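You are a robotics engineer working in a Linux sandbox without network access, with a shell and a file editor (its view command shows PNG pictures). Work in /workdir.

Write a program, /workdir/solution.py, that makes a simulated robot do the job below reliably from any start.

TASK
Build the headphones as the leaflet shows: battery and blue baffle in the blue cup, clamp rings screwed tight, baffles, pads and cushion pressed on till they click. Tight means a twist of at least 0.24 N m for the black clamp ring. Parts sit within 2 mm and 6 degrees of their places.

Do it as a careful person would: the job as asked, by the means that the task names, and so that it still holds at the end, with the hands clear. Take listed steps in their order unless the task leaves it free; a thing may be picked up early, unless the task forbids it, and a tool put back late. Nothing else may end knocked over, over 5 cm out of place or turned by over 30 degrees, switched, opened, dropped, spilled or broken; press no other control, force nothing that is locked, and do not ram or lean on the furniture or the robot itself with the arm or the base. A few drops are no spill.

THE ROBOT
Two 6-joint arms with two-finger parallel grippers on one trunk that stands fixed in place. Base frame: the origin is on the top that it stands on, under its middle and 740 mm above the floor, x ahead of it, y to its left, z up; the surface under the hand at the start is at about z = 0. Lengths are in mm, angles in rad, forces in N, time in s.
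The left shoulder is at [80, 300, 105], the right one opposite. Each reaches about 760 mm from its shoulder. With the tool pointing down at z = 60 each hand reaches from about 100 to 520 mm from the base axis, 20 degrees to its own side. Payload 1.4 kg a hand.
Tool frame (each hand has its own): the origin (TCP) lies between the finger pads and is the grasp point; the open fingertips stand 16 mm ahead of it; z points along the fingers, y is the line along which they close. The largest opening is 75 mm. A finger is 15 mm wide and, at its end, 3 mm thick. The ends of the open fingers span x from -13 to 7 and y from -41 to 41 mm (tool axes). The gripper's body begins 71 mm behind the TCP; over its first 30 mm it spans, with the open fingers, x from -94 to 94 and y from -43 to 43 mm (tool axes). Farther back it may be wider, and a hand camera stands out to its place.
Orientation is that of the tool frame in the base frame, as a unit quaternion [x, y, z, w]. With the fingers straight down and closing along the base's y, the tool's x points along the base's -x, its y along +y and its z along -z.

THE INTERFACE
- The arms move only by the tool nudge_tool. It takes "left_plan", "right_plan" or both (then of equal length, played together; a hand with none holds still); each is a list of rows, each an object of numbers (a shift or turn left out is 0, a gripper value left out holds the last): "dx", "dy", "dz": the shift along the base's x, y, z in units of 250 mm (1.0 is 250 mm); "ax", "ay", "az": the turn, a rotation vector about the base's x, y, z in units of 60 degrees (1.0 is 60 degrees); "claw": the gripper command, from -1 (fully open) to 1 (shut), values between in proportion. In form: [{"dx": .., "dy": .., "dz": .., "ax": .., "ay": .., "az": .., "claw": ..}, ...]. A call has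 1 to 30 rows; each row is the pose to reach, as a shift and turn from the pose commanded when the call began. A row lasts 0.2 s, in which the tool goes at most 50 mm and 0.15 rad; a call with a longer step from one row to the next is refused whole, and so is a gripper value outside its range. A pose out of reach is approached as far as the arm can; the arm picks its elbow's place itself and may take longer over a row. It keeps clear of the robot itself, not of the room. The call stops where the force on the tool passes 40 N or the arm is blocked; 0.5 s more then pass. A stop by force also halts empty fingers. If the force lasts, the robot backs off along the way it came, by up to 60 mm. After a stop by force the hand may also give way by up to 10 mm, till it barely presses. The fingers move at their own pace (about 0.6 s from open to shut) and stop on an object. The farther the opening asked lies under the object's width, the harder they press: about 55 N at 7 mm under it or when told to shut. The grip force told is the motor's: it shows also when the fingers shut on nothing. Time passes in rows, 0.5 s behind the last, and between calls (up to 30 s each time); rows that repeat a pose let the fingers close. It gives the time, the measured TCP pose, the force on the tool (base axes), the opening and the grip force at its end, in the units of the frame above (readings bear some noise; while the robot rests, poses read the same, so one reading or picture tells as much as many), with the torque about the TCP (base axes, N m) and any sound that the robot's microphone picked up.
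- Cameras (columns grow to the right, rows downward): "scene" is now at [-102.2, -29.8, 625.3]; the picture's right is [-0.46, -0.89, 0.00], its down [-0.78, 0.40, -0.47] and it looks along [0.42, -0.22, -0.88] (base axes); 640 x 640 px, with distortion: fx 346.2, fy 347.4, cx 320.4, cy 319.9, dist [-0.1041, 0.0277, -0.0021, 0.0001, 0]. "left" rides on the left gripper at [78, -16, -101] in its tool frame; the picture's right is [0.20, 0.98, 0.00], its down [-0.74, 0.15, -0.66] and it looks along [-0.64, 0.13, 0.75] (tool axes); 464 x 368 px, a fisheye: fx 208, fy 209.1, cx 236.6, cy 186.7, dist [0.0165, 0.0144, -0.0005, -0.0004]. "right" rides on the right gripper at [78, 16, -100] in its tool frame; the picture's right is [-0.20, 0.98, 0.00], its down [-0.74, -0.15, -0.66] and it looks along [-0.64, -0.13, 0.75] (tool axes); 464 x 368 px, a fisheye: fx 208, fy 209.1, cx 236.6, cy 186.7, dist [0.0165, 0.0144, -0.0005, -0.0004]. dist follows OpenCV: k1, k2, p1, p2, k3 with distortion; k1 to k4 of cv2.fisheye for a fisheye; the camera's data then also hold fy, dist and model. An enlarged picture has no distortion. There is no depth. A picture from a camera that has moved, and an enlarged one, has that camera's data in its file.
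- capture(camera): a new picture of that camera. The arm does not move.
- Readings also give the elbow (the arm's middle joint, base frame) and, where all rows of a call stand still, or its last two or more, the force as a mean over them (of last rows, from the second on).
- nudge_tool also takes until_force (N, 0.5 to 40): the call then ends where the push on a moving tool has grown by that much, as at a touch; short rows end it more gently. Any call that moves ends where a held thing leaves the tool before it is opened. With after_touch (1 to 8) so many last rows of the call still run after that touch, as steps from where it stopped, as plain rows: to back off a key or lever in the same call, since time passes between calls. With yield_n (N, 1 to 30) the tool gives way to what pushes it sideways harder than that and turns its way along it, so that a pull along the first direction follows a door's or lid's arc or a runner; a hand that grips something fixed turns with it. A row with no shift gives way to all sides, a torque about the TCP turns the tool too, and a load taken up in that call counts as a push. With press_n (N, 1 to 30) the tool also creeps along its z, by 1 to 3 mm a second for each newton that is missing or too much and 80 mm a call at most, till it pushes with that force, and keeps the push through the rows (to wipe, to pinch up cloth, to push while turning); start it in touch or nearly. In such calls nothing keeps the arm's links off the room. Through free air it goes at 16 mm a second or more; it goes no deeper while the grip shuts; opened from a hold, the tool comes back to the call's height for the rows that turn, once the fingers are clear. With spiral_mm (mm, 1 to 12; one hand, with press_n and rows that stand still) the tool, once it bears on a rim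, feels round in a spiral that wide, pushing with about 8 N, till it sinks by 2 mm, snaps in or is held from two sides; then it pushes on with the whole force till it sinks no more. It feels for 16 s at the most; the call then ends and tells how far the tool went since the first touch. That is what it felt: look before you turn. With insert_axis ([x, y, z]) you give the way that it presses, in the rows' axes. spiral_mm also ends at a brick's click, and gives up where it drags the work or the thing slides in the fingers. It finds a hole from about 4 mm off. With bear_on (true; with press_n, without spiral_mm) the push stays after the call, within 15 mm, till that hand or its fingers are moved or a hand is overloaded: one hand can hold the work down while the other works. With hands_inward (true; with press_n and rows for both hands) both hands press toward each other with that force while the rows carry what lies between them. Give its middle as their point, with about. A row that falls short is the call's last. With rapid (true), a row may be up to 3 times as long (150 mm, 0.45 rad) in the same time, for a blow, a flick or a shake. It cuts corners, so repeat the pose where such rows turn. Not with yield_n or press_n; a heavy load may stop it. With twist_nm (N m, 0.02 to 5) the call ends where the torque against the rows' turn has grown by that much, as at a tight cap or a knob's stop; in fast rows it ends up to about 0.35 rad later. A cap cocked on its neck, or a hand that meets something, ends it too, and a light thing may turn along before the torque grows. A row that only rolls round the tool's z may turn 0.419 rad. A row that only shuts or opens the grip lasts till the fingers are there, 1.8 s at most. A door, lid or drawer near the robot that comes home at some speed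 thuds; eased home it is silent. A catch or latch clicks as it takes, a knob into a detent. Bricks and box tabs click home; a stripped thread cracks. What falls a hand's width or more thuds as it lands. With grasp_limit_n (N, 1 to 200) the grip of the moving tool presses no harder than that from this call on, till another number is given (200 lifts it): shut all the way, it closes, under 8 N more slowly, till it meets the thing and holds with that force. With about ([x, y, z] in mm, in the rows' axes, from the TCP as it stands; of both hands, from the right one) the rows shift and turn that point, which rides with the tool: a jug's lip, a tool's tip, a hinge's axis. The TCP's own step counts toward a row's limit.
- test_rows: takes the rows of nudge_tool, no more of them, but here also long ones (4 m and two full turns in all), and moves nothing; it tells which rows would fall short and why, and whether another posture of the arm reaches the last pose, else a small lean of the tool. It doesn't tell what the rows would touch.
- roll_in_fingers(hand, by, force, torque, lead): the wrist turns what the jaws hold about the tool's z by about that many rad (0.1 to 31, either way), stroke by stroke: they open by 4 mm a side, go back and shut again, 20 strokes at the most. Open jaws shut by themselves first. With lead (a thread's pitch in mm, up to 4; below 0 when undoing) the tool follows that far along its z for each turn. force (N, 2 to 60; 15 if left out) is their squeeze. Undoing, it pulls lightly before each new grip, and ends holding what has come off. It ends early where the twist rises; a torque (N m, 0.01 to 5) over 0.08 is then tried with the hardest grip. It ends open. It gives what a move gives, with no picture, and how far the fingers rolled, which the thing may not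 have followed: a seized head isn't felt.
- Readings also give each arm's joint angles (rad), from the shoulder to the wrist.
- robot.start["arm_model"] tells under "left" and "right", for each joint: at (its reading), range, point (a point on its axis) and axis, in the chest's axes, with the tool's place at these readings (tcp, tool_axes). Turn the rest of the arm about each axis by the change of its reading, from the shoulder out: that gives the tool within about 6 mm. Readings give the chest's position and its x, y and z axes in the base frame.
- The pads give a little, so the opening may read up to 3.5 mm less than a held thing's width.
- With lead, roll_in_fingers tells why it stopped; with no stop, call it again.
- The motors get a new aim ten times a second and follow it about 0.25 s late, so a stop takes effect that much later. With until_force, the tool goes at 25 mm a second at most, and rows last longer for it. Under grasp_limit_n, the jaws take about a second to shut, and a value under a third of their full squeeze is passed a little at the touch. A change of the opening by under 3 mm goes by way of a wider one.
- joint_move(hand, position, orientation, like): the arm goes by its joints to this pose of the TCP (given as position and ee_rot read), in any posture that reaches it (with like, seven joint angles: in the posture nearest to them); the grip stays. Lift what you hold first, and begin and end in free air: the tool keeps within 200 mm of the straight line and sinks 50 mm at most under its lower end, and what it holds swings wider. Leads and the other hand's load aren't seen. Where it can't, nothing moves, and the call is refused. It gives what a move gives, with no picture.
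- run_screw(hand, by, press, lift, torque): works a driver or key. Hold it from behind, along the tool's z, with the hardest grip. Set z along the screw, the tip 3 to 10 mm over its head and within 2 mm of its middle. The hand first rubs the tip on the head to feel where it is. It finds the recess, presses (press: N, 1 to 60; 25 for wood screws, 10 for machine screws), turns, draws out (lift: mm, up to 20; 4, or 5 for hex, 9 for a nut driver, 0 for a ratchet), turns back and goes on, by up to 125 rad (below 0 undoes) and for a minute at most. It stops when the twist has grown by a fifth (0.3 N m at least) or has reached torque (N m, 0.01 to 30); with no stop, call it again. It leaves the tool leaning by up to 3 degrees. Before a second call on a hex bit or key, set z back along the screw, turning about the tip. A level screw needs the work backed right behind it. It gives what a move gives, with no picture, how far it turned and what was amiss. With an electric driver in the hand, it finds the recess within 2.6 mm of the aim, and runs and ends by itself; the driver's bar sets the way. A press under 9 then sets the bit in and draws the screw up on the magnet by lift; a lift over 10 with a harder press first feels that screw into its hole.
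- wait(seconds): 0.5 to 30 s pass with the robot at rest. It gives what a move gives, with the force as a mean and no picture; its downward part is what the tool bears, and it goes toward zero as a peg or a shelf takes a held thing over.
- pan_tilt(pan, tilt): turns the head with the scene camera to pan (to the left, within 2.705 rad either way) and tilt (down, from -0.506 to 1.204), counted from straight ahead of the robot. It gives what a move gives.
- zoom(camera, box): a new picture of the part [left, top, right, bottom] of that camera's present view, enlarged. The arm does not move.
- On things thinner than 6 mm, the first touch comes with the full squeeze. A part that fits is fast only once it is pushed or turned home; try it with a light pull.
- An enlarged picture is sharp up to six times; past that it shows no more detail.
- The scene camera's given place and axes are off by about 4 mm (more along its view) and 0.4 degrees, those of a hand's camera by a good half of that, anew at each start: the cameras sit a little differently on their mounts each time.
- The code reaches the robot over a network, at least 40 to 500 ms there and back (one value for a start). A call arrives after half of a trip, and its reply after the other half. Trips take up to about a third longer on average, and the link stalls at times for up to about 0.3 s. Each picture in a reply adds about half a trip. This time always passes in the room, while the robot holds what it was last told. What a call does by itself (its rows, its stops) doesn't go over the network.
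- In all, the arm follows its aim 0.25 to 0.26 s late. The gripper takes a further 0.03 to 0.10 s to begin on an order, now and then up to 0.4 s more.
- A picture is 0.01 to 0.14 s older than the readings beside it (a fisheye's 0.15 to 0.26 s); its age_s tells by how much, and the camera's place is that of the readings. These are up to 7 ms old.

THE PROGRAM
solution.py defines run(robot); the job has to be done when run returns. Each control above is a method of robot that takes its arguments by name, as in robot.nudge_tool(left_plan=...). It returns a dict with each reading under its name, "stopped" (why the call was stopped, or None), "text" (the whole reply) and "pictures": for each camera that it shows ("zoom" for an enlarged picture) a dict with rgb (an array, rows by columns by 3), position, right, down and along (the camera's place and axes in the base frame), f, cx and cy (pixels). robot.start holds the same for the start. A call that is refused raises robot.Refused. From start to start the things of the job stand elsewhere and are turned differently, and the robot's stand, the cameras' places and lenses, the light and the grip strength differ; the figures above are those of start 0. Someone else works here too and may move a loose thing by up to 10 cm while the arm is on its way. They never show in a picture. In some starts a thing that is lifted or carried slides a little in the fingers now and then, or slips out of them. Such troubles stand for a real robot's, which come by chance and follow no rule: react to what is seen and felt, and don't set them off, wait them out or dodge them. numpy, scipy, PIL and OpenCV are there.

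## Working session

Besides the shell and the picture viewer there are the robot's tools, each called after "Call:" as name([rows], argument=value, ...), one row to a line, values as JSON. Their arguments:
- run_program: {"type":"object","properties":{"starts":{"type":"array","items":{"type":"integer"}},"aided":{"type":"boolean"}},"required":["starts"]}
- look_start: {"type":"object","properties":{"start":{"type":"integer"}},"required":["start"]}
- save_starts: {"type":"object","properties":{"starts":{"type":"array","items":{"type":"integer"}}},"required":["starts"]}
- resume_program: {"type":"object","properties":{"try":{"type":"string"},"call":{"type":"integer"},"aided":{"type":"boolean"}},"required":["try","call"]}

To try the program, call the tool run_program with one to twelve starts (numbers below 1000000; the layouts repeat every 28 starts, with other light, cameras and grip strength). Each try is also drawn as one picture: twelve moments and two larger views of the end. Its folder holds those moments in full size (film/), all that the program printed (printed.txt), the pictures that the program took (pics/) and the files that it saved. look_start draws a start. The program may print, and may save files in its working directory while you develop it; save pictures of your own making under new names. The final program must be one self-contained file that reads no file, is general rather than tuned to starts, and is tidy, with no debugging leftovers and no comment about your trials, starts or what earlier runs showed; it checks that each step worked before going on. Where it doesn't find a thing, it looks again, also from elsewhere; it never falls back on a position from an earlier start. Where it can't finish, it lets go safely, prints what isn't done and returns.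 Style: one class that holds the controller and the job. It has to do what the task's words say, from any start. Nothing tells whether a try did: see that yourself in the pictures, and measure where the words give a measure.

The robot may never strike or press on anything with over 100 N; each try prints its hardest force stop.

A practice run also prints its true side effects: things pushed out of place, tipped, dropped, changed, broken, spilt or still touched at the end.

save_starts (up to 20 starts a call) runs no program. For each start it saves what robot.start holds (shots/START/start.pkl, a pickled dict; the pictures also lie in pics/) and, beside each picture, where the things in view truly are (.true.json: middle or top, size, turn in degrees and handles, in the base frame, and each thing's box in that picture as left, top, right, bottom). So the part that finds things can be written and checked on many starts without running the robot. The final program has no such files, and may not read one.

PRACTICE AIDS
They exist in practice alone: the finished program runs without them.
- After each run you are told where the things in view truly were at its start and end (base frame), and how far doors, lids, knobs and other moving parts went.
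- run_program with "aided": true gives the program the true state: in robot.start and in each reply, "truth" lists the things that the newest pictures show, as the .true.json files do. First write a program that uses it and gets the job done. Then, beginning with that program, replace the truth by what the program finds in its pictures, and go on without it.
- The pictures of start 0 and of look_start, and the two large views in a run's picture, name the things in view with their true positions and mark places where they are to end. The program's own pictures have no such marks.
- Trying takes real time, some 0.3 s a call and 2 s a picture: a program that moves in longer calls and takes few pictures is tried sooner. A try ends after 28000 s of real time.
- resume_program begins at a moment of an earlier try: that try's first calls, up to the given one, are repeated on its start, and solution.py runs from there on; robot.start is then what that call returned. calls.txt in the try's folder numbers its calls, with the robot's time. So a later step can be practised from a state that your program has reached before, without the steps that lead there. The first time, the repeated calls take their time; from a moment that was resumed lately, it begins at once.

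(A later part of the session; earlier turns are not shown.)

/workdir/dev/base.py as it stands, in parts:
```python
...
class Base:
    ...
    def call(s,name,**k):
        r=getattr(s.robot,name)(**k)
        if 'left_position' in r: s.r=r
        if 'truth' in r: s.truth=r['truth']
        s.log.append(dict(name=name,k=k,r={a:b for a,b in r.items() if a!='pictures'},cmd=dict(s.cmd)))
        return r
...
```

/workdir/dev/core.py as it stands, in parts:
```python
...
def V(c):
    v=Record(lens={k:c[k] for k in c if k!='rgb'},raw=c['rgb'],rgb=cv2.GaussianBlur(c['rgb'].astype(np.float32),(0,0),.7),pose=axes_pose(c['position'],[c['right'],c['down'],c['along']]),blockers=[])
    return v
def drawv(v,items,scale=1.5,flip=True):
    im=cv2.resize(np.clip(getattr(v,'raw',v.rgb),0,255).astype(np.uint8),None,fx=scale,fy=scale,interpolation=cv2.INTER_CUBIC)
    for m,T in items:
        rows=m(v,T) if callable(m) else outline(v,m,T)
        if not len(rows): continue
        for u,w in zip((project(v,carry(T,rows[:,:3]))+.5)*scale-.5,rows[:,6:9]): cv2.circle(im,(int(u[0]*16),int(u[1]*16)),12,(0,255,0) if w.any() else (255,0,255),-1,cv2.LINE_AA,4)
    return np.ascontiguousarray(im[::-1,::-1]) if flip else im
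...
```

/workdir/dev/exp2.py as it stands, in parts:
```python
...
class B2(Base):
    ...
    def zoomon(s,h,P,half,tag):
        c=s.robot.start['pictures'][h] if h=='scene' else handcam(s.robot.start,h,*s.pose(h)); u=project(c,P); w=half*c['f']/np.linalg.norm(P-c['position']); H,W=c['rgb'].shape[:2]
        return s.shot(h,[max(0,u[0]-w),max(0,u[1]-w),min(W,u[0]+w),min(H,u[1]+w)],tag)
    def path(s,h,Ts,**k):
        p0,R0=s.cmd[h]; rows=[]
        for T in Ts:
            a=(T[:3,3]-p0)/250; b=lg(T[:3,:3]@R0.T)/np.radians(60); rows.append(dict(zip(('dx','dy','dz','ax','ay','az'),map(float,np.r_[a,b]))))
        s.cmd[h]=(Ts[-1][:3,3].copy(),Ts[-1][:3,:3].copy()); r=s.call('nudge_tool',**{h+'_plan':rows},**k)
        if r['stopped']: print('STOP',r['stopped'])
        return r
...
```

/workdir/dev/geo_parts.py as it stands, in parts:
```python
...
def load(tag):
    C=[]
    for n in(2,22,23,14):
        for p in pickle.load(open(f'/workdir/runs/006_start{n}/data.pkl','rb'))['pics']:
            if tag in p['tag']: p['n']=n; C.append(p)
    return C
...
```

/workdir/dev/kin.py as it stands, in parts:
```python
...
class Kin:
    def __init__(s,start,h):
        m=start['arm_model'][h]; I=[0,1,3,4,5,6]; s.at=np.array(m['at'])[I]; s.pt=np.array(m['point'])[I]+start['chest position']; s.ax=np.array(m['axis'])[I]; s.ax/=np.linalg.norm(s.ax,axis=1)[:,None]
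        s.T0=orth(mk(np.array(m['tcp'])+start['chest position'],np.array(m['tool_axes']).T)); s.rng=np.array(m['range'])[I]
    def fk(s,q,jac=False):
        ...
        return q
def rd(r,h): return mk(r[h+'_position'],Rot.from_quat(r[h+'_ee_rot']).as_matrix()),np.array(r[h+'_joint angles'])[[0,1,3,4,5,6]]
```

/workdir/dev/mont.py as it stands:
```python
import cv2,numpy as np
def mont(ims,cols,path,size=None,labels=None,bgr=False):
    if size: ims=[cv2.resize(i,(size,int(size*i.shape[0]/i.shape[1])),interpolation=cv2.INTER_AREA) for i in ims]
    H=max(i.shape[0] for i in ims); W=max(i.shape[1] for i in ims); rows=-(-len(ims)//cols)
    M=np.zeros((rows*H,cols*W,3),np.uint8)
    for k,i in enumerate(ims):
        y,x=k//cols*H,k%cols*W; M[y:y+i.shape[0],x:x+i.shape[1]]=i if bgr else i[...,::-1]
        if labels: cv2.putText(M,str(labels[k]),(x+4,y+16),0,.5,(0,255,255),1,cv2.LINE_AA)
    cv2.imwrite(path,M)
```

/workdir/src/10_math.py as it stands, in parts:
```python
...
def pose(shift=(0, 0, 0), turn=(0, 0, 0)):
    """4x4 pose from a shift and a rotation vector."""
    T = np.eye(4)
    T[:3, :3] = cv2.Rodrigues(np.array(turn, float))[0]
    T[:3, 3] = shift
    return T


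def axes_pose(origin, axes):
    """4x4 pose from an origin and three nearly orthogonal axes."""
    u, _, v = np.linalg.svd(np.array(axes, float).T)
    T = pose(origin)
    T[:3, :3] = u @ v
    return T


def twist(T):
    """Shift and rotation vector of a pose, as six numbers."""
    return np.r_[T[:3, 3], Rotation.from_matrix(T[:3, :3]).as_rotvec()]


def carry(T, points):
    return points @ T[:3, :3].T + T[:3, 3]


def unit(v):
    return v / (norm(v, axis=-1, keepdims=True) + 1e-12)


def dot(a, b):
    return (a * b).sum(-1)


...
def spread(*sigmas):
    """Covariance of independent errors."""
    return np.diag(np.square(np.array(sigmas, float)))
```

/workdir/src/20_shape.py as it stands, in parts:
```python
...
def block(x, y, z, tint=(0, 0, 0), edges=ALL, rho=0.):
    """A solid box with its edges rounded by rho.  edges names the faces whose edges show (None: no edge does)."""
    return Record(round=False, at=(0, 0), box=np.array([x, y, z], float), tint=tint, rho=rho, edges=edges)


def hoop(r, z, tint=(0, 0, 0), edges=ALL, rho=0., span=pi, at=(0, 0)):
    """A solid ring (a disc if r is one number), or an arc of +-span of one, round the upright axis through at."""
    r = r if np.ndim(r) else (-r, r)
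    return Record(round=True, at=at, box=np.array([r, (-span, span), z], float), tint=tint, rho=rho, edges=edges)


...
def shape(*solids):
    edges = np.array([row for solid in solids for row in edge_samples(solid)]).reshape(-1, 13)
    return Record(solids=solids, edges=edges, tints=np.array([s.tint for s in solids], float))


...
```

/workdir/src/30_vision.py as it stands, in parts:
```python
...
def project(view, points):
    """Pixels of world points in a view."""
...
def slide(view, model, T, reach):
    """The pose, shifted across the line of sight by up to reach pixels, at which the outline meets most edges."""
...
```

```bash
cd /workdir/src && cat > 25_parts.py <<'E'
# ---------------------------------------------------------------- the kit, the board and the hand

BROWN, GOLD, GREEN, ORANGE = (1, 0, -1), (.5, .5, -1), (-1, 1, 0), (1, .3, -1.3)
WHITE, BLACK, GREY = (.6, .6, .6), (-.6, -.6, -.6), (0, 0, 0)
TINT = {'blue': (-1, 0, 1), 'red': (1, -.5, -.5)}
BOARD_TOP = 12
CUP_AT = {'blue': (-70, 66, 0), 'red': (-70, -66, 0)}       # from the middle of the frame, on the board
APEX_AT = (115.3, 0, 0)


def cup_shape(tint):
    return shape(hoop((37, 39.9), (21.6, 22.2), tint, TOP), hoop((37.1, 44), (3, 21.5), BLACK, None),
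                 hoop((40, 41.9), (21, 30), BLACK, None), hoop((41.2, 41.9), (21, 31), BLACK, OUTER_TOP),
                 hoop((41.9, 43), (25, 31), WHITE, None), hoop((42, 46), (14, 25.55), WHITE, OUTER_TOP),
                 hoop(38, (0, 3.1), BLACK, None))


def baffle_shape(tint):
    return shape(hoop((19, 40), (2.2, 4.1), tint, OUTER), hoop((20.55, 23.45), (3, 11), tint, TOP),
                 hoop((17.9, 21), (1.6, 9.3), tint, (-1, 0, 0)))


CUP = {colour: cup_shape(tint) for colour, tint in TINT.items()}
POCKET = shape(*[block((x - .9, x + .9), (-20.3, 20.3), (3, 5.5), edges=TOP) for x in (-14.4, 14.4)],
               *[block((-15.3, 15.3), (y - .9, y + .9), (3, 5.5), edges=TOP) for y in (-19.4, 19.4)],
               *[hoop(2, (3, 18), edges=None, at=(x, y)) for x in (-18, 18) for y in (-18, 18)])
BAND = shape(hoop((78.3, 82.1), (0, 26.2), WHITE, TOP, span=1.2, at=(-80.3, 0)))
BOARD = shape(block((-183, 167), (-400, 400), (-12, 0)))
FIXTURES = shape(*[hoop((46, 60), (0, 22), at=at[:2]) for at in CUP_AT.values()],
                 *[block((-24, 60), (y - 10, y + 10), (0, 27)) for y in (-72, 72)],
                 *[hoop(24, (0, 8), at=(-130, y)) for y in (-280, 280)],
                 *[hoop(19, (0, 7), at=(-50, y)) for y in (-288, 288)])

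ARC = dict(span=.588, at=(-80.3, 0))
ROUND, QUARTERS = np.arange(24) * pi / 12, np.arange(4) * pi / 2


def kind(model, seat, entry, grips, yaws=ROUND, symmetry=24, seat_yaw=0.):
    """seat: height of its place over the board; entry: how far above that it first meets its neighbours;
    grips: the middles between the fingertips (x, y, z) before turning by one of yaws."""
    return Record(model=model, seat=seat, entry=entry, grips=grips, yaws=yaws, symmetry=symmetry, seat_yaw=seat_yaw)


KINDS = {
    'battery': kind(shape(block((-18, 18), (-13, 13), (0, 9), rho=1.3),
                          block((-18.02, -12), (-13.02, 13.02), (0, 9.02), ORANGE, None, 1.3),
                          block((-17, -12), (-12, 12), (8.5, 9.03), ORANGE, OUTER_TOP)),
                    3.1, 2.4, [(0, 0, 3.2)], QUARTERS, 1, -pi / 2),
    'module': kind(shape(block((-18, 18), (-13, 13), (0, 1.6), GREEN, TOP),
                         block((-11.8, 11.8), (-11.8, 11.8), (1.6, 9), GOLD, TOP)),
                   3.1, 2.4, [(0, 0, 3.2)], QUARTERS, 2, -pi / 2),
    'felt': kind(shape(hoop(22, (0, 8.2), GOLD, rho=1.5)), 12.1, 6, [(0, 0, 2.)]),
    'blue baffle': kind(baffle_shape(TINT['blue']), 20, 9, [(0, 0, 5.)]),
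    'red baffle': kind(baffle_shape(TINT['red']), 20, 9, [(0, 0, 5.)]),
    'driver': kind(shape(hoop((18.5, 20), (7.5, 17), edges=OUTER, rho=.6), hoop(18.5, (8, 15.4), GOLD, TOP),
                         hoop((18.5, 19.5), (10, 17), edges=INNER_TOP), hoop(19.5, (7.5, 9), edges=None),
                         hoop(15, (0, 7.5), edges=None)), 22, 9, [(0, 0, 10.)]),
    'grille': kind(shape(hoop(22.5, (0, 5.5))), 35.5, 4, [(0, 0, -1.)]),
    'ring': kind(shape(hoop((24, 27), (0, 17.5), edges=OUTER), hoop((18, 26), (15.5, 17.5), edges=INNER_TOP)),
                 26, 16, [(0, 0, 5.)]),
    'pad': kind(shape(hoop((29.3, 47.3), (4.9, 31.2), BROWN, rho=8.8), hoop((38, 45.8), (8, 16), BROWN, None),
                      hoop((44, 45.8), (0, 8), edges=OUTER)), 25.6, 19, [(0, 38.3, 19), (0, -38.3, 19)]),
    'cushion': kind(shape(hoop((67.3, 77.8), (0, 30.6), BROWN, rho=2.1, **ARC),
                          hoop((83.9, 86.5), (7.8, 31), BROWN, rho=.9, **ARC),
                          hoop((76.8, 85.5), (28, 31), BROWN, TOP, .9, **ARC)),
                    0, 27, [(0, 3.4, 14)], QUARTERS[1:2], 1),
}

TIP = np.array([.5, 0, 16])                                 # the middle between the fingertips, in tool axes
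TIP_OUTLINE = np.array([(5.9, 6, -1.3), (5.95, 2.9, 15.7), (5.95, 0, 15.7), (-4.85, 0, 15.7), (-16.5, 0, 2.7)])


def finger_section(h):
    """A finger's range in x, and its thickness, h above its tip."""
    return -5 - .88 * h, 6 + .12 * h, np.maximum(3 + .18 * h, .5 * h - 2.5)


def hand_distance(points, opening):
    """About the distance of points, given in tool axes, from the fingers and the gripper's body."""
    x, y, h = points[..., 0], abs(points[..., 1]) - opening / 2, TIP[2] - points[..., 2]
    back, front, thickness = finger_section(h)
    fingers = np.max([(back - x) * .75, x - front, -y, y - thickness, -h], 0)
    return np.minimum(fingers, np.maximum(75 - h, x - 15))


def hand_points(opening):
    """Points on the fingers, the gripper's body, the camera and the wrist, in tool axes."""
    points = []
    for h in 0, 3, 7, 12, 18, 26, 36, 50:
        back, front, thickness = finger_section(h)
        points += [(x, side * (opening / 2 + y), TIP[2] - h) for x in np.linspace(back, front, 3 + h // 8)
                   for y in (0, thickness) for side in (1, -1)]
    points += [(x, y, z) for x in (-94, -40, 15) for y in (-70, 0, 70) for z in (-62, -100)]
    points += [(x, y, z) for x in (62, 94) for y in (-32, 32) for z in (-82, -120)]
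    points += [(-44 + x, y, z) for x, y in ((42, 0), (-42, 0), (0, 42), (0, -42)) for z in (-150, -200, -260)]
    return np.array(points, float)


def tip_outline(opening):
    """Outline rows of both fingertips, in tool axes."""
    rows = []
    for side in 1, -1:
        corners = (TIP_OUTLINE + [0, opening / 2, 0]) * [1, side, 1]
        for a, b, count in zip(corners[:-1], corners[1:], (14, 3, 8, 12)):
            rows += [np.r_[p, unit(a - b) * side, unit(np.array(BLACK))] for p in np.linspace(a, b, count + 2)[1:-1]]
    return np.array(rows)


E
python3 - <<'E'
s=open('/workdir/src/10_math.py').read()
s=s.replace('''    """Shift and rotation vector of a pose, as six numbers."""
    return np.r_[T[:3, 3], Rotation.from_matrix(T[:3, :3]).as_rotvec()]
''','''    """Shift and rotation vector of poses, as six numbers each."""
    sine = (T[..., [2, 0, 1], [1, 2, 0]] - T[..., [1, 2, 0], [2, 0, 1]]) / 2
    cosine = (T[..., 0, 0] + T[..., 1, 1] + T[..., 2, 2] - 1) / 2
    return np.concatenate([T[..., :3, 3], unit(sine) * np.arctan2(norm(sine, axis=-1), cosine)[..., None]], -1)


def change(old, new):
    """Shift and turn, in the base's axes, that take one pose to another."""
    step = twist(new @ inv(old))
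    step[..., :3] = new[..., :3, 3] - old[..., :3, 3]
    return step


def moved(T, step):
    """The pose after such a shift and turn."""
    return pose(T[:3, 3] + step[:3], step[3:]) @ pose(-T[:3, 3]) @ T


def yaw(angle):
    return pose(turn=(0, 0, angle))


def tilt(T):
    """Angle of the z axes of poses from upright."""
    return np.arccos(np.clip(T[..., 2, 2], -1, 1))
''')
s=s.replace("    return points @ T[:3, :3].T + T[:3, 3]\n","    \"\"\"Points moved by a pose (or by each of several poses).\"\"\"\n    return points @ np.swapaxes(T[..., :3, :3], -1, -2) + (T[:3, 3] if T.ndim == 2 else T[..., None, :3, 3])\n")
open('/workdir/src/10_math.py','w').write(s)
E
cat > 40_kin.py <<'E'
# ---------------------------------------------------------------- kinematics

JOINTS = [0, 1, 3, 4, 5, 6]                                 # the real ones among the seven angles read
SLACK = np.array([5, 12, 12, 6, 6, 6]) * 1e-3               # how far friction keeps each joint behind its command
LEVER = np.array([1, 1, 1, 150, 150, 150])                  # weighs turns against shifts


def make_chain(model, chest):
    points, axes = np.array(model['point'])[JOINTS] + chest, unit(np.array(model['axis'], float)[JOINTS])
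    screws = np.zeros((6, 4, 4))
    screws[:, :3, :3] = np.cross(np.eye(3), axes[:, None])
    screws[:, :3, 3] = np.cross(points, axes)
    return Record(points=points, axes=axes, screws=screws, at=np.array(model['at'])[JOINTS], base=points[0, :2],
                  limits=np.array(model['range'])[JOINTS], tool=axes_pose(model['tcp'] + chest, model['tool_axes']))


def forward(chain, q, jacobian=False):
    """Tool poses at joint angles (one set or many)."""
    angles = (np.asarray(q) - chain.at)[..., None, None]
    links = np.eye(4) + np.sin(angles) * chain.screws + (1 - np.cos(angles)) * (chain.screws @ chain.screws)
    for joint in range(1, 6):
        links[..., joint, :, :] = links[..., joint - 1, :, :] @ links[..., joint, :, :]
    T = links[..., 5, :, :] @ chain.tool
    if not jacobian:
        return T
    axes = dot(links[..., :3, :3], chain.axes[:, None])
    points = dot(links[..., :3, :3], chain.points[:, None]) + links[..., :3, 3]
    return T, np.swapaxes(np.concatenate([np.cross(axes, T[..., None, :3, 3] - points), axes], -1), -1, -2)


def inverse(chain, T, q=None):
    """Joint angles for tool poses, and how far they stay inside their limits (below 0: out of reach)."""
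    rounds = 14 if q is None else 7
    if q is None:
        x, y = np.moveaxis(T[..., :2, 3] - 130 * T[..., :2, 2] - chain.base, -1, 0)
        q = np.zeros(x.shape + (6,)) + [0, .6, 1.2, 1, pi / 2, 0]
        q[..., 0] = np.arctan2(y, x) * np.sign(chain.axes[0, 2])
    for _ in range(rounds):
        here, slope = forward(chain, q, True)
        miss, slope = change(here, T) * LEVER, slope * LEVER[:, None]
        back = np.swapaxes(slope, -1, -2)
        step = np.linalg.solve(back @ slope + 10 * np.eye(6), back @ miss[..., None])[..., 0]
        q = q + step / np.maximum(1, abs(step).max(-1, keepdims=True) / .6)
    room = np.minimum(q - chain.limits[:, 0], chain.limits[:, 1] - q).min(-1)
    return q, np.where(norm(miss, axis=-1) < .5, room, -1)


E
cat > 50_arm.py <<'E'
# ---------------------------------------------------------------- the controller and the job

class Setback(Exception):
    """A step didn't work; it is tried anew from a fresh look."""


class HeadphoneBuilder:
    # An arm's error is: joint offsets (6), a shift of its base (3), and a local rest at the tool (6).
    ERROR_SIGMAS = [.015] * 3 + [.06] * 3 + [6, 6, 2] + [.7] * 3 + [.004] * 3

    def __init__(self, robot):
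        self.robot = robot
        self.readings = robot.start
        self.sounds = ''
        self.arms = [self.make_arm(name, side) for name, side in (('left', 1), ('right', -1))]
        self.read(robot.start)
        self.frame = None
        self.parts = []

    def make_arm(self, name, side):
        start = self.robot.start
        chain = make_chain(start['arm_model'][name], np.array(start['chest position']))
        lens = start['pictures'][name]
        mount = inv(self.read_pose(name)) @ axes_pose(lens['position'], [lens[k] for k in ('right', 'down', 'along')])
        return Record(name=name, side=side, chain=chain, lens=lens, mount=mount, error=np.zeros(15),
                      doubt=spread(*self.ERROR_SIGMAS), aim=None, q=None, lead=np.zeros(6), opening=75., held=None)

    # ------------------------------------------------------------ readings

    def read_pose(self, name):
        turn = Rotation.from_quat(self.readings[name + '_ee_rot']).as_rotvec()
        return pose(self.readings[name + '_position'], turn)

    def read(self, reply):
        """Takes in a reply.  The tool's position is told more finely than the joints, so it refines them."""
        self.readings = reply
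        for arm in self.arms:
            q = np.array(reply[arm.name + '_joint angles'])[JOINTS]
            here, slope = forward(arm.chain, q, True)
            arm.q = q + np.linalg.pinv(slope[:3]) @ (reply[arm.name + '_position'] - here[:3, 3])
            arm.opening = reply[arm.name + '_grip_width']

    def call(self, control, **arguments):
        reply = getattr(self.robot, control)(**arguments)
        if 'left_position' in reply:
            self.read(reply)
            self.sounds += reply['text']
        return reply

    def tool(self, arm, q=None, error=None):
        """True pose of the tool at joint readings."""
        q, error = arm.q if q is None else q, arm.error if error is None else error
        return pose(error[6:9]) @ forward(arm.chain, q + error[:6]) @ pose(error[9:12], error[12:])

    def joints(self, arm, T, near=None):
        """Joint readings at which the tool truly has the poses T, and the room left to the joints' limits."""
        error = arm.error
        T = pose(-error[6:9]) @ T @ inv(pose(error[9:12], error[12:]))
        q, room = inverse(arm.chain, T, None if near is None else near + error[:6])
        q = q - error[:6]
        return q, np.minimum(room, np.minimum(q - arm.chain.limits[:, 0], arm.chain.limits[:, 1] - q).min(-1))

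    # ------------------------------------------------------------ motion

    def rows(self, arm, poses):
        steps = change(arm.aim, poses) / ([250] * 3 + [pi / 3] * 3)
        return [dict(zip(('dx', 'dy', 'dz', 'ax', 'ay', 'az'), step.tolist())) for step in steps]

    def anchor(self, arm):
        """Makes the commanded pose known again, where the arm is; only in free air."""
        T = forward(arm.chain, arm.q)
        self.call('joint_move', hand=arm.name, position=T[:3, 3].tolist(),
                  orientation=Rotation.from_matrix(T[:3, :3]).as_quat().tolist())
        arm.aim, arm.adrift = T, False

    def command(self, arm, commands, opening=None, **options):
        """Plays joint commands, one to a row.  Tells whether the arm went through them all."""
        poses = []
        for T in forward(arm.chain, np.clip(commands, *(arm.chain.limits + [.004, -.004]).T)):
            last = poses[-1] if poses else arm.aim
            step = change(last, T)
            count = int(max(norm(step[:3]) / 48, norm(step[3:]) / .145)) + 1
            poses += [moved(last, step * (k + 1) / count) for k in range(count)]
        while poses:
            turned = norm(change(arm.aim, np.array(poses[:30]))[:, 3:], axis=1)
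            count = int(np.cumprod(turned < 2.7).sum())
            rows = self.rows(arm, np.array(poses[:count]))
            if opening is not None:
                rows[0]['claw'] = float(1 - np.clip(opening, 0, 75) / 37.5)
            reply = self.call('nudge_tool', **{arm.name + '_plan': rows}, **options)
            arm.aim, poses = poses[count - 1], poses[count:]
            if reply['stopped'] or any('out of reach' in key for key in reply):
                arm.aim, arm.adrift = forward(arm.chain, arm.q), True
                return False
        return True

    def follow(self, arm, path, opening=None, **options):
        """Takes the joints along a path, each led by as much as friction holds it back."""
        commands, last = [], arm.q
        for q in path:
            arm.lead = np.clip(arm.lead + (q - last) / .0008, -1, 1)
            commands.append(q + arm.lead * SLACK * .85)
            last = q
        return self.command(arm, np.array(commands), opening, **options)

    def line(self, arm, start, end, speed, near):
        """Joint path of a straight move at speed mm a row, slowing at its end."""
        step = change(start, end)
        count = int(np.ceil(norm(step * LEVER) / speed * 1.5))
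        shares = np.sin(np.arange(1, count + 1) / count * pi / 2)
        return self.joints(arm, np.array([moved(start, step * share) for share in shares]), near)[0]

    def glide(self, arm, T, speed=12, opening=None, **options):
        return self.follow(arm, self.line(arm, self.tool(arm), T, speed, arm.q), opening, **options)

    def route(self, arm, goal, height, start=None):
        """Joint path up to a height of the tool, across and down to the joint angles goal."""
        start = arm.q if start is None else start
        ends = self.tool(arm, np.array([start, goal]))
        raised = ends.copy()
        raised[:, 2, 3] = np.maximum(ends[:, 2, 3], height)
        tops = np.clip(self.joints(arm, raised, np.array([start, goal]))[0], *(arm.chain.limits + [.02, -.02]).T)
        between = np.linspace(*tops, 20)
        lengths = norm(change(self.tool(arm, between[:-1]), self.tool(arm, between[1:])) * LEVER * [1, 1, 1, 2, 2, 2],
                       axis=1)
        count = int(lengths.sum() / 36 * 1.3) + 1
        shares = np.arange(1, count + 1) / count
        shares = (shares + (1 - np.cos(shares * pi)) / 2) / 2
        across = tops[0] + shares[:, None] * (tops[1] - tops[0])
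        level = self.tool(arm, across)
        level[:, 2, 3] = raised[0, 2, 3] + shares * (raised[1, 2, 3] - raised[0, 2, 3])
        across, room = self.joints(arm, level, across)
        up, down = (np.linspace(a, b, 2 + int(rise / 20))[1:] for a, b, rise in
                    zip((start, tops[1]), (tops[0], goal), (raised - ends)[:, 2, 3]))
        return np.clip(np.vstack([up, across, down]), *(arm.chain.limits + [.02, -.02]).T)

    def travel(self, arm, T, height, opening=None):
        """Goes to a tool pose by way of free air."""
        goal, room = self.joints(arm, T)
        if room < 0 or not self.follow(arm, self.route(arm, goal, height), opening):
            raise Setback(f'the {arm.name} arm did not get to its goal')
        if arm.adrift:
            self.anchor(arm)

    def settle(self, arm, T, tolerance=.4, tries=4):
        """Creeps to a tool pose until the fingertips are within tolerance of their place."""
        goal = self.joints(arm, T, arm.q)[0]
        for _ in range(tries):
            miss = carry(self.tool(arm), TIP) - carry(T, TIP)
            if norm(miss * [1, 1, .6]) < tolerance:
                return True
            self.follow(arm, [goal, goal])
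        return False

    def jaws(self, arm, opening, **options):
        """Moves the fingers alone."""
        row = {'claw': float(1 - np.clip(opening, 0, 75) / 37.5)}
        return self.call('nudge_tool', **{arm.name + '_plan': [row]}, **options)

    # ------------------------------------------------------------ looking

    def look(self, arm, point=None, radius=None):
        """A picture from a hand: all of it, or enlarged on a ball round a point."""
        T = self.tool(arm)
        view = Record(lens=arm.lens, pose=T @ arm.mount, rgb=arm.lens['rgb'])
        view = self.picture(arm.name, view, point, radius)
        opening = arm.opening
        view.blockers = [lambda points: hand_distance(carry(inv(T), points), opening) - .6]
        return view

    def picture(self, camera, view, point, radius):
        if point is None:
            lens = self.call('capture', camera=camera)['pictures'][camera]
        else:
            size = np.array(view.rgb.shape[1::-1])
            half = min(radius * view.lens['f'] / norm(point - view.pose[:3, 3]), size.min() / 2)
            middle = np.clip(project(view, point), half, size - half)
            box = np.r_[middle - half, middle + half].round().astype(int).tolist()
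            lens = self.call('zoom', camera=camera, box=box)['pictures']['zoom']
        rgb = cv2.GaussianBlur(lens['rgb'].astype(np.float32), (0, 0), .7)
        return Record(lens=lens, pose=view.pose, rgb=rgb, blockers=[])

    def find_fingers(self, arm):
        """Corrects the camera's place on the hand by where it sees the open fingertips."""
        T = self.tool(arm)
        view = self.look(arm, carry(T, np.array([0, 0, 8.])), 52)
        rows = tip_outline(75)
        found = fit(view, lambda *_: rows, slide(view, lambda *_: rows, T, 30), spread(3, 3, 3, .003, .003, .003),
                    (5, 3, 2, 1.5), mean=T)
        if found.score > .7:
            arm.mount = inv(found.pose) @ view.pose
        return found.score > .7

    def fix(self, arm, view, model, T, reach=0, least=.6):
        """Corrects an arm's error by where a view of it shows a fixed shape whose true pose is T."""
        def seeming(error):
            return twist(inv(T) @ self.tool(arm) @ inv(self.tool(arm, error=error)) @ T)

        slope = np.array([seeming(arm.error + 1e-4 * step) for step in np.eye(15)]).T / 1e-4
        prior = slope @ arm.doubt @ slope.T
        starts = [T]
        if reach:
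            starts.append(slide(view, model, T, reach))
        found = max((fit(view, model, start, prior * 4, mean=T) for start in starts), key=lambda f: f.score)
        if found.score < least or found.count < 30:
            return False
        found = fit(view, model, found.pose, prior, (2, 1.5), mean=T)
        gain = arm.doubt @ slope.T @ inv(prior)
        arm.error = arm.error + gain @ twist(inv(T) @ found.pose)
        arm.doubt = arm.doubt - gain @ (prior - inv(inv(prior) + found.info)) @ gain.T
        view.pose = self.tool(arm) @ arm.mount
        return True

    def forget(self, arm, share=1.):
        """The local part of an arm's error changes as the arm moves: lets go of a share of it."""
        keep = np.r_[np.ones(9), np.full(6, 1 - share)]
        arm.error = arm.error * keep
        arm.doubt = arm.doubt * np.outer(keep, keep) + spread(*self.ERROR_SIGMAS) * (1 - keep ** 2)

    def cup_pose(self, colour):
        return self.frame @ pose(CUP_AT[colour])

E
cd ../dev && cat > lab.py <<'E'
from core import *
import time,traceback
DOWN=np.diag([-1.,1,-1,1])
def down(p,yw=0,pitch=0): return pose(p)@yaw(yw)@pose(turn=[0,-pitch,0])@DOWN
class Lab(HeadphoneBuilder):
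    def __init__(s,robot):
        s.log=[]; s.views=[]; s.truth=robot.start.get('truth'); s.n=int(os.getcwd().split('start')[-1].split('_')[0]); s.f=open('log.txt','w')
        super().__init__(robot)
    def p(s,*a): print('[%d %.0f]'%(len(s.log),s.readings['time_s']),*a,file=s.f,flush=True)
    def call(s,c,**k):
        r=super().call(c,**k)
        if r.get('truth'): s.truth=r['truth']
        s.log.append(dict(c=c,k=k,r={a:b for a,b in r.items() if a!='pictures'},q=[a.q for a in s.arms],aim=[a.aim for a in s.arms]))
        known=('time_s','left_','right_','chest','head','text','pictures','truth','stopped')
        ex={a:b for a,b in r.items() if not a.startswith(known)}
        if ex or r.get('stopped'): s.p('  !',c,r.get('stopped'),ex)
        return r
    def picture(s,camera,view,point,radius):
        v=super().picture(camera,view,point,radius); v.i=len(s.log); v.raw=v.lens['rgb']
        arm=[a for a in s.arms if a.name==camera]
        s.views.append(dict(i=v.i,cam=camera,pose=v.pose,lens={k:x for k,x in v.lens.items() if k!='rgb'},tag=getattr(s,'tag',''),**(dict(q=arm[0].q,tool=s.tool(arm[0]),mount=arm[0].mount,opening=arm[0].opening,error=arm[0].error) if arm else {})))
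        return v
    def show(s,v,items,tag=''): cv2.imwrite('v%03d_%s.jpg'%(v.i,tag),drawv(v,items,1)[...,::-1],[1,90])
    def find(s,name): return [t for t in s.truth if name in t['name']]
    def save(s): pickle.dump(dict(log=s.log,views=s.views,frame=s.frame,arms=[dict(error=a.error,doubt=a.doubt,mount=a.mount) for a in s.arms],model=s.robot.start.get('arm_model')),open('data.pkl','wb'))
E
cat > exp3.py <<'E'
from lab import *
def calibrate(b,arm,shots):
    for k,(colour,yw,pitch,h) in enumerate(shots):
        C=b.cup_pose(colour); az=np.arctan2(*(C[:2,3]-arm.chain.base)[::-1]); T=down(C[:3,3]+[0,0,h],az+yw,pitch); T=pose(T[:3,:3]@[-(h-60)*.4,0,0])@T
        if b.joints(arm,T)[1]<.05: b.p('skip',k); continue
        b.travel(arm,T,100); b.forget(arm); v=b.look(arm,C[:3,3]+[0,0,22],80 if k==0 else 58); before=b.tool(arm)
        ok=b.fix(arm,v,CUP[colour],C,100 if k==0 else 40); b.p('fix',arm.name,colour,ok,change(before,b.tool(arm))*[1,1,1,57,57,57],arm.error*([57]*6+[1]*6+[57]*3)); b.show(v,[(CUP[colour],C)],'cup')
def run(robot):
    b=Lab(robot)
    try:
        F=[t for t in robot.start['truth'] if 'frame' in t['name']][0]['centre']; b.frame=pose([F[0],F[1],12])
        for a in b.arms: b.anchor(a); b.p('fingers',b.find_fingers(a),twist(a.mount)[:3])
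        arm=b.arms[0] if F[1]>-50 else b.arms[1]
        calibrate(b,arm,[('blue',0,0,85),('blue',.9,0,75),('red',0,.4,75),('red',-.8,0,70),('blue',-1,.3,70),('blue',0,0,60),('red',.5,0,100),('blue',1.6,0,60),('blue',0,0,60)])
        rng=np.random.default_rng(0); C=b.cup_pose('blue'); az=np.arctan2(*(C[:2,3]-arm.chain.base)[::-1])
        for k in range(8):
            T=down(C[:3,3]+[0,0,50]+rng.uniform(-3,3,3),az+rng.uniform(-1,1)); b.travel(arm,pose([0,0,20])@T,0); b.glide(arm,T,8); out=[]
            goal=b.joints(arm,T,arm.q)[0]
            for j in range(4):
                out.append(np.round(carry(b.tool(arm),TIP)-carry(T,TIP),1)); 
                if j==0: out.append(np.round((arm.q-goal)*1000))
                if j<3: b.follow(arm,[goal,goal])
            b.p(*out,np.round((arm.q-goal)*1000))
            before=b.tool(arm); b.forget(arm,.5); v=b.look(arm,C[:3,3]+[0,0,22],58); b.fix(arm,v,CUP['blue'],C,20); b.p('      fix',change(before,b.tool(arm))*[1,1,1,57,57,57])
    finally: b.save()
E
cat > ../solution.py <<'E'
import sys; sys.path.insert(0,'/workdir/dev')
from exp3 import run
E
python3 - <<'E'
from lab import *
s=pickle.load(open('../shots/2/start.pkl','rb')); b=HeadphoneBuilder(Record(start=s)); a=b.arms[0]
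print(b.tool(a),a.q); T=np.array([down([288,131,60],y,p) for y in np.arange(-3,3,.5) for p in(0,.5)]); t=time.time(); q,r=b.joints(a,T); print(time.time()-t,r)
print(b.tool(a,b.route(a,q[12],100))[:,:3,3].T)
v=V(s['pictures']['left']); rows=tip_outline(75); T=b.tool(a); print(fit(v,lambda *_:rows,slide(v,lambda *_:rows,T,10),spread(3,3,3,.003,.003,.003),mean=T).score)
E
```

```text
[[ -1.    -0.    -0.03 393.5 ]
 [ -0.     1.    -0.   296.7 ]
 [  0.03  -0.    -1.   109.9 ]
 [  0.     0.     0.     1.  ]] [0.01 0.44 1.35 1.38 1.57 0.01]
0.002773284912109375 [-0.18 -0.46  0.35  0.01  0.47  0.51  0.46  0.78  0.45  0.77  0.45  0.75  0.46  0.81  0.47  0.64  0.48  0.25  0.06 -0.26 -0.49 -0.69 -1.08 -1.08]
[[393.5  388.66 380.36 368.07 352.09 333.83 315.52 299.6  288.   288.57 288.57 288.  ]
 [296.7  280.09 257.08 230.14 202.47 177.1  156.22 140.86 131.   130.64 130.65 131.  ]
 [109.9  109.09 107.94 106.52 104.95 103.38 101.96 100.81 100.    86.57  73.23  60.  ]]
0.6486486486486487
```

Call:
run_program(starts=[2,0,9], aided=true)

```text
start 2: the program ran to its end; ended at 101 s after 68 calls; force stops 0; side effects: none; picture: runs/008_start2/film.png
truly, at the start (base frame, mm): pouch battery middle [228.0, 215.0, 17.0], turned -86.0 degrees; radio module middle [376.0, -297.0, 17.0], turned 75.0 degrees; felt disc middle [159.0, 228.0, 4.0], turned 141.0 degrees; gold driver middle [321.0, 276.0, 20.0], turned -94.0 degrees; steel grille middle [308.0, 353.0, 19.0], turned -90.0 degrees; felt disc middle [59.0, -142.0, 4.0], turned -51.0 degrees; gold driver middle [454.0, -211.0, 20.0], turned -102.0 degrees; steel grille middle [308.0, -223.0, 19.0], turned -90.0 degrees; blue baffle middle [171.0, 39.0, 14.0], turned -140.0 degrees; black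 clamp ring middle [429.0, 387.0, 20.0], turned -70.0 degrees; brown ear pad middle [424.0, 269.0, 27.0], turned 31.0 degrees; red baffle middle [234.0, -137.0, 18.0], turned -11.0 degrees; black clamp ring middle [537.0, -204.0, 14.0], turned -144.0 degrees; brown ear pad middle [481.0, -348.0, 23.0], turned -147.0 degrees; headband cushion middle [332.0, -354.0, 20.0], turned -128.0 degrees; headphone frame middle [358.0, 65.0, 28.0], turned -90.0 degrees
truly, at the end (base frame, mm): pouch battery middle [228.0, 215.0, 17.0], turned -86.0 degrees; radio module middle [376.0, -297.0, 17.0], turned 75.0 degrees; felt disc middle [159.0, 228.0, 4.0], turned 141.0 degrees; gold driver middle [321.0, 276.0, 20.0], turned -94.0 degrees; steel grille middle [308.0, 353.0, 19.0], turned -90.0 degrees; felt disc middle [59.0, -142.0, 4.0], turned -51.0 degrees; gold driver middle [454.0, -211.0, 20.0], turned -102.0 degrees; steel grille middle [308.0, -223.0, 19.0], turned -90.0 degrees; blue baffle middle [171.0, 39.0, 14.0], turned -140.0 degrees; black clamp ring middle [429.0, 387.0, 20.0], turned -70.0 degrees; brown ear pad middle [424.0, 269.0, 27.0], turned 31.0 degrees; red baffle middle [234.0, -137.0, 18.0], turned -11.0 degrees; black clamp ring middle [537.0, -204.0, 14.0], turned -144.0 degrees; brown ear pad middle [481.0, -348.0, 23.0], turned -147.0 degrees; headband cushion middle [332.0, -354.0, 20.0], turned -128.0 degrees; headphone frame middle [358.0, 65.0, 28.0], turned -90.0 degrees

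start 0: the program ran to its end; ended at 105 s after 70 calls; force stops 0; side effects: none; picture: runs/008_start0/film.png
truly, at the start (base frame, mm): pouch battery middle [228.0, -85.0, 17.0], turned -86.0 degrees; radio module middle [116.0, -478.0, 5.0], turned -71.0 degrees; felt disc middle [360.0, 124.0, 16.0], turned 75.0 degrees; gold driver middle [178.0, 72.0, 13.0], turned -75.0 degrees; steel grille middle [308.0, 53.0, 19.0], turned -90.0 degrees; felt disc middle [483.0, -510.0, 16.0], turned 173.0 degrees; gold driver middle [179.0, -602.0, 13.0], turned 138.0 degrees; steel grille middle [308.0, -523.0, 19.0], turned -90.0 degrees; blue baffle middle [318.0, -47.0, 18.0], turned -90.0 degrees; black clamp ring middle [442.0, 74.0, 20.0], turned -153.0 degrees; brown ear pad middle [434.0, -45.0, 27.0], turned -90.0 degrees; red baffle middle [186.0, -273.0, 17.0], turned 89.0 degrees; black clamp ring middle [401.0, -574.0, 20.0], turned 81.0 degrees; brown ear pad middle [434.0, -425.0, 27.0], turned -90.0 degrees; headband cushion middle [304.0, -621.0, 28.0], turned -147.0 degrees; headphone frame middle [358.0, -235.0, 28.0], turned -90.0 degrees
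truly, at the end (base frame, mm): pouch battery middle [228.0, -85.0, 17.0], turned -86.0 degrees; radio module middle [116.0, -478.0, 5.0], turned -71.0 degrees; felt disc middle [360.0, 124.0, 16.0], turned 75.0 degrees; gold driver middle [178.0, 72.0, 13.0], turned -75.0 degrees; steel grille middle [308.0, 53.0, 19.0], turned -90.0 degrees; felt disc middle [483.0, -510.0, 16.0], turned 173.0 degrees; gold driver middle [179.0, -602.0, 13.0], turned 138.0 degrees; steel grille middle [308.0, -523.0, 19.0], turned -90.0 degrees; blue baffle middle [318.0, -47.0, 18.0], turned -90.0 degrees; black clamp ring middle [442.0, 74.0, 20.0], turned -153.0 degrees; brown ear pad middle [434.0, -45.0, 27.0], turned -90.0 degrees; red baffle middle [186.0, -273.0, 17.0], turned 89.0 degrees; black clamp ring middle [401.0, -574.0, 20.0], turned 81.0 degrees; brown ear pad middle [434.0, -425.0, 27.0], turned -90.0 degrees; headband cushion middle [304.0, -621.0, 28.0], turned -147.0 degrees; headphone frame middle [358.0, -235.0, 28.0], turned -90.0 degrees

start 9: the program ran to its end; ended at 116 s after 70 calls; force stops 0; side effects: none; picture: runs/008_start9/film.png
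truly, at the start (base frame, mm): pouch battery middle [228.0, 315.0, 17.0], turned -86.0 degrees; radio module middle [214.0, 142.0, 17.0], turned -92.0 degrees; felt disc middle [178.0, 214.0, 12.0], turned -78.0 degrees; gold driver middle [249.0, 522.0, 20.0], turned 23.0 degrees; steel grille middle [308.0, 453.0, 19.0], turned -90.0 degrees; felt disc middle [138.0, 12.0, 4.0], turned -168.0 degrees; gold driver middle [179.0, -138.0, 13.0], turned -166.0 degrees; steel grille middle [308.0, -123.0, 19.0], turned -90.0 degrees; blue baffle middle [63.0, 447.0, 6.0], turned -45.0 degrees; black clamp ring middle [335.0, 338.0, 20.0], turned 93.0 degrees; brown ear pad middle [419.0, 468.0, 27.0], turned -103.0 degrees; red baffle middle [318.0, -23.0, 18.0], turned -90.0 degrees; black clamp ring middle [400.0, -151.0, 20.0], turned -76.0 degrees; brown ear pad middle [434.0, -25.0, 27.0], turned -90.0 degrees; headband cushion middle [468.0, -212.0, 28.0], turned 88.0 degrees; headphone frame middle [358.0, 165.0, 28.0], turned -90.0 degrees
truly, at the end (base frame, mm): pouch battery middle [228.0, 315.0, 17.0], turned -86.0 degrees; radio module middle [214.0, 142.0, 17.0], turned -92.0 degrees; felt disc middle [178.0, 214.0, 12.0], turned -78.0 degrees; gold driver middle [249.0, 522.0, 20.0], turned 23.0 degrees; steel grille middle [308.0, 453.0, 19.0], turned -90.0 degrees; felt disc middle [138.0, 12.0, 4.0], turned -168.0 degrees; gold driver middle [179.0, -138.0, 13.0], turned -166.0 degrees; steel grille middle [308.0, -123.0, 19.0], turned -90.0 degrees; blue baffle middle [63.0, 447.0, 6.0], turned -45.0 degrees; black clamp ring middle [335.0, 338.0, 20.0], turned 93.0 degrees; brown ear pad middle [419.0, 468.0, 27.0], turned -103.0 degrees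; red baffle middle [318.0, -23.0, 18.0], turned -90.0 degrees; black clamp ring middle [400.0, -151.0, 20.0], turned -76.0 degrees; brown ear pad middle [434.0, -25.0, 27.0], turned -90.0 degrees; headband cushion middle [468.0, -212.0, 28.0], turned 88.0 degrees; headphone frame middle [358.0, 165.0, 28.0], turned -90.0 degrees
```

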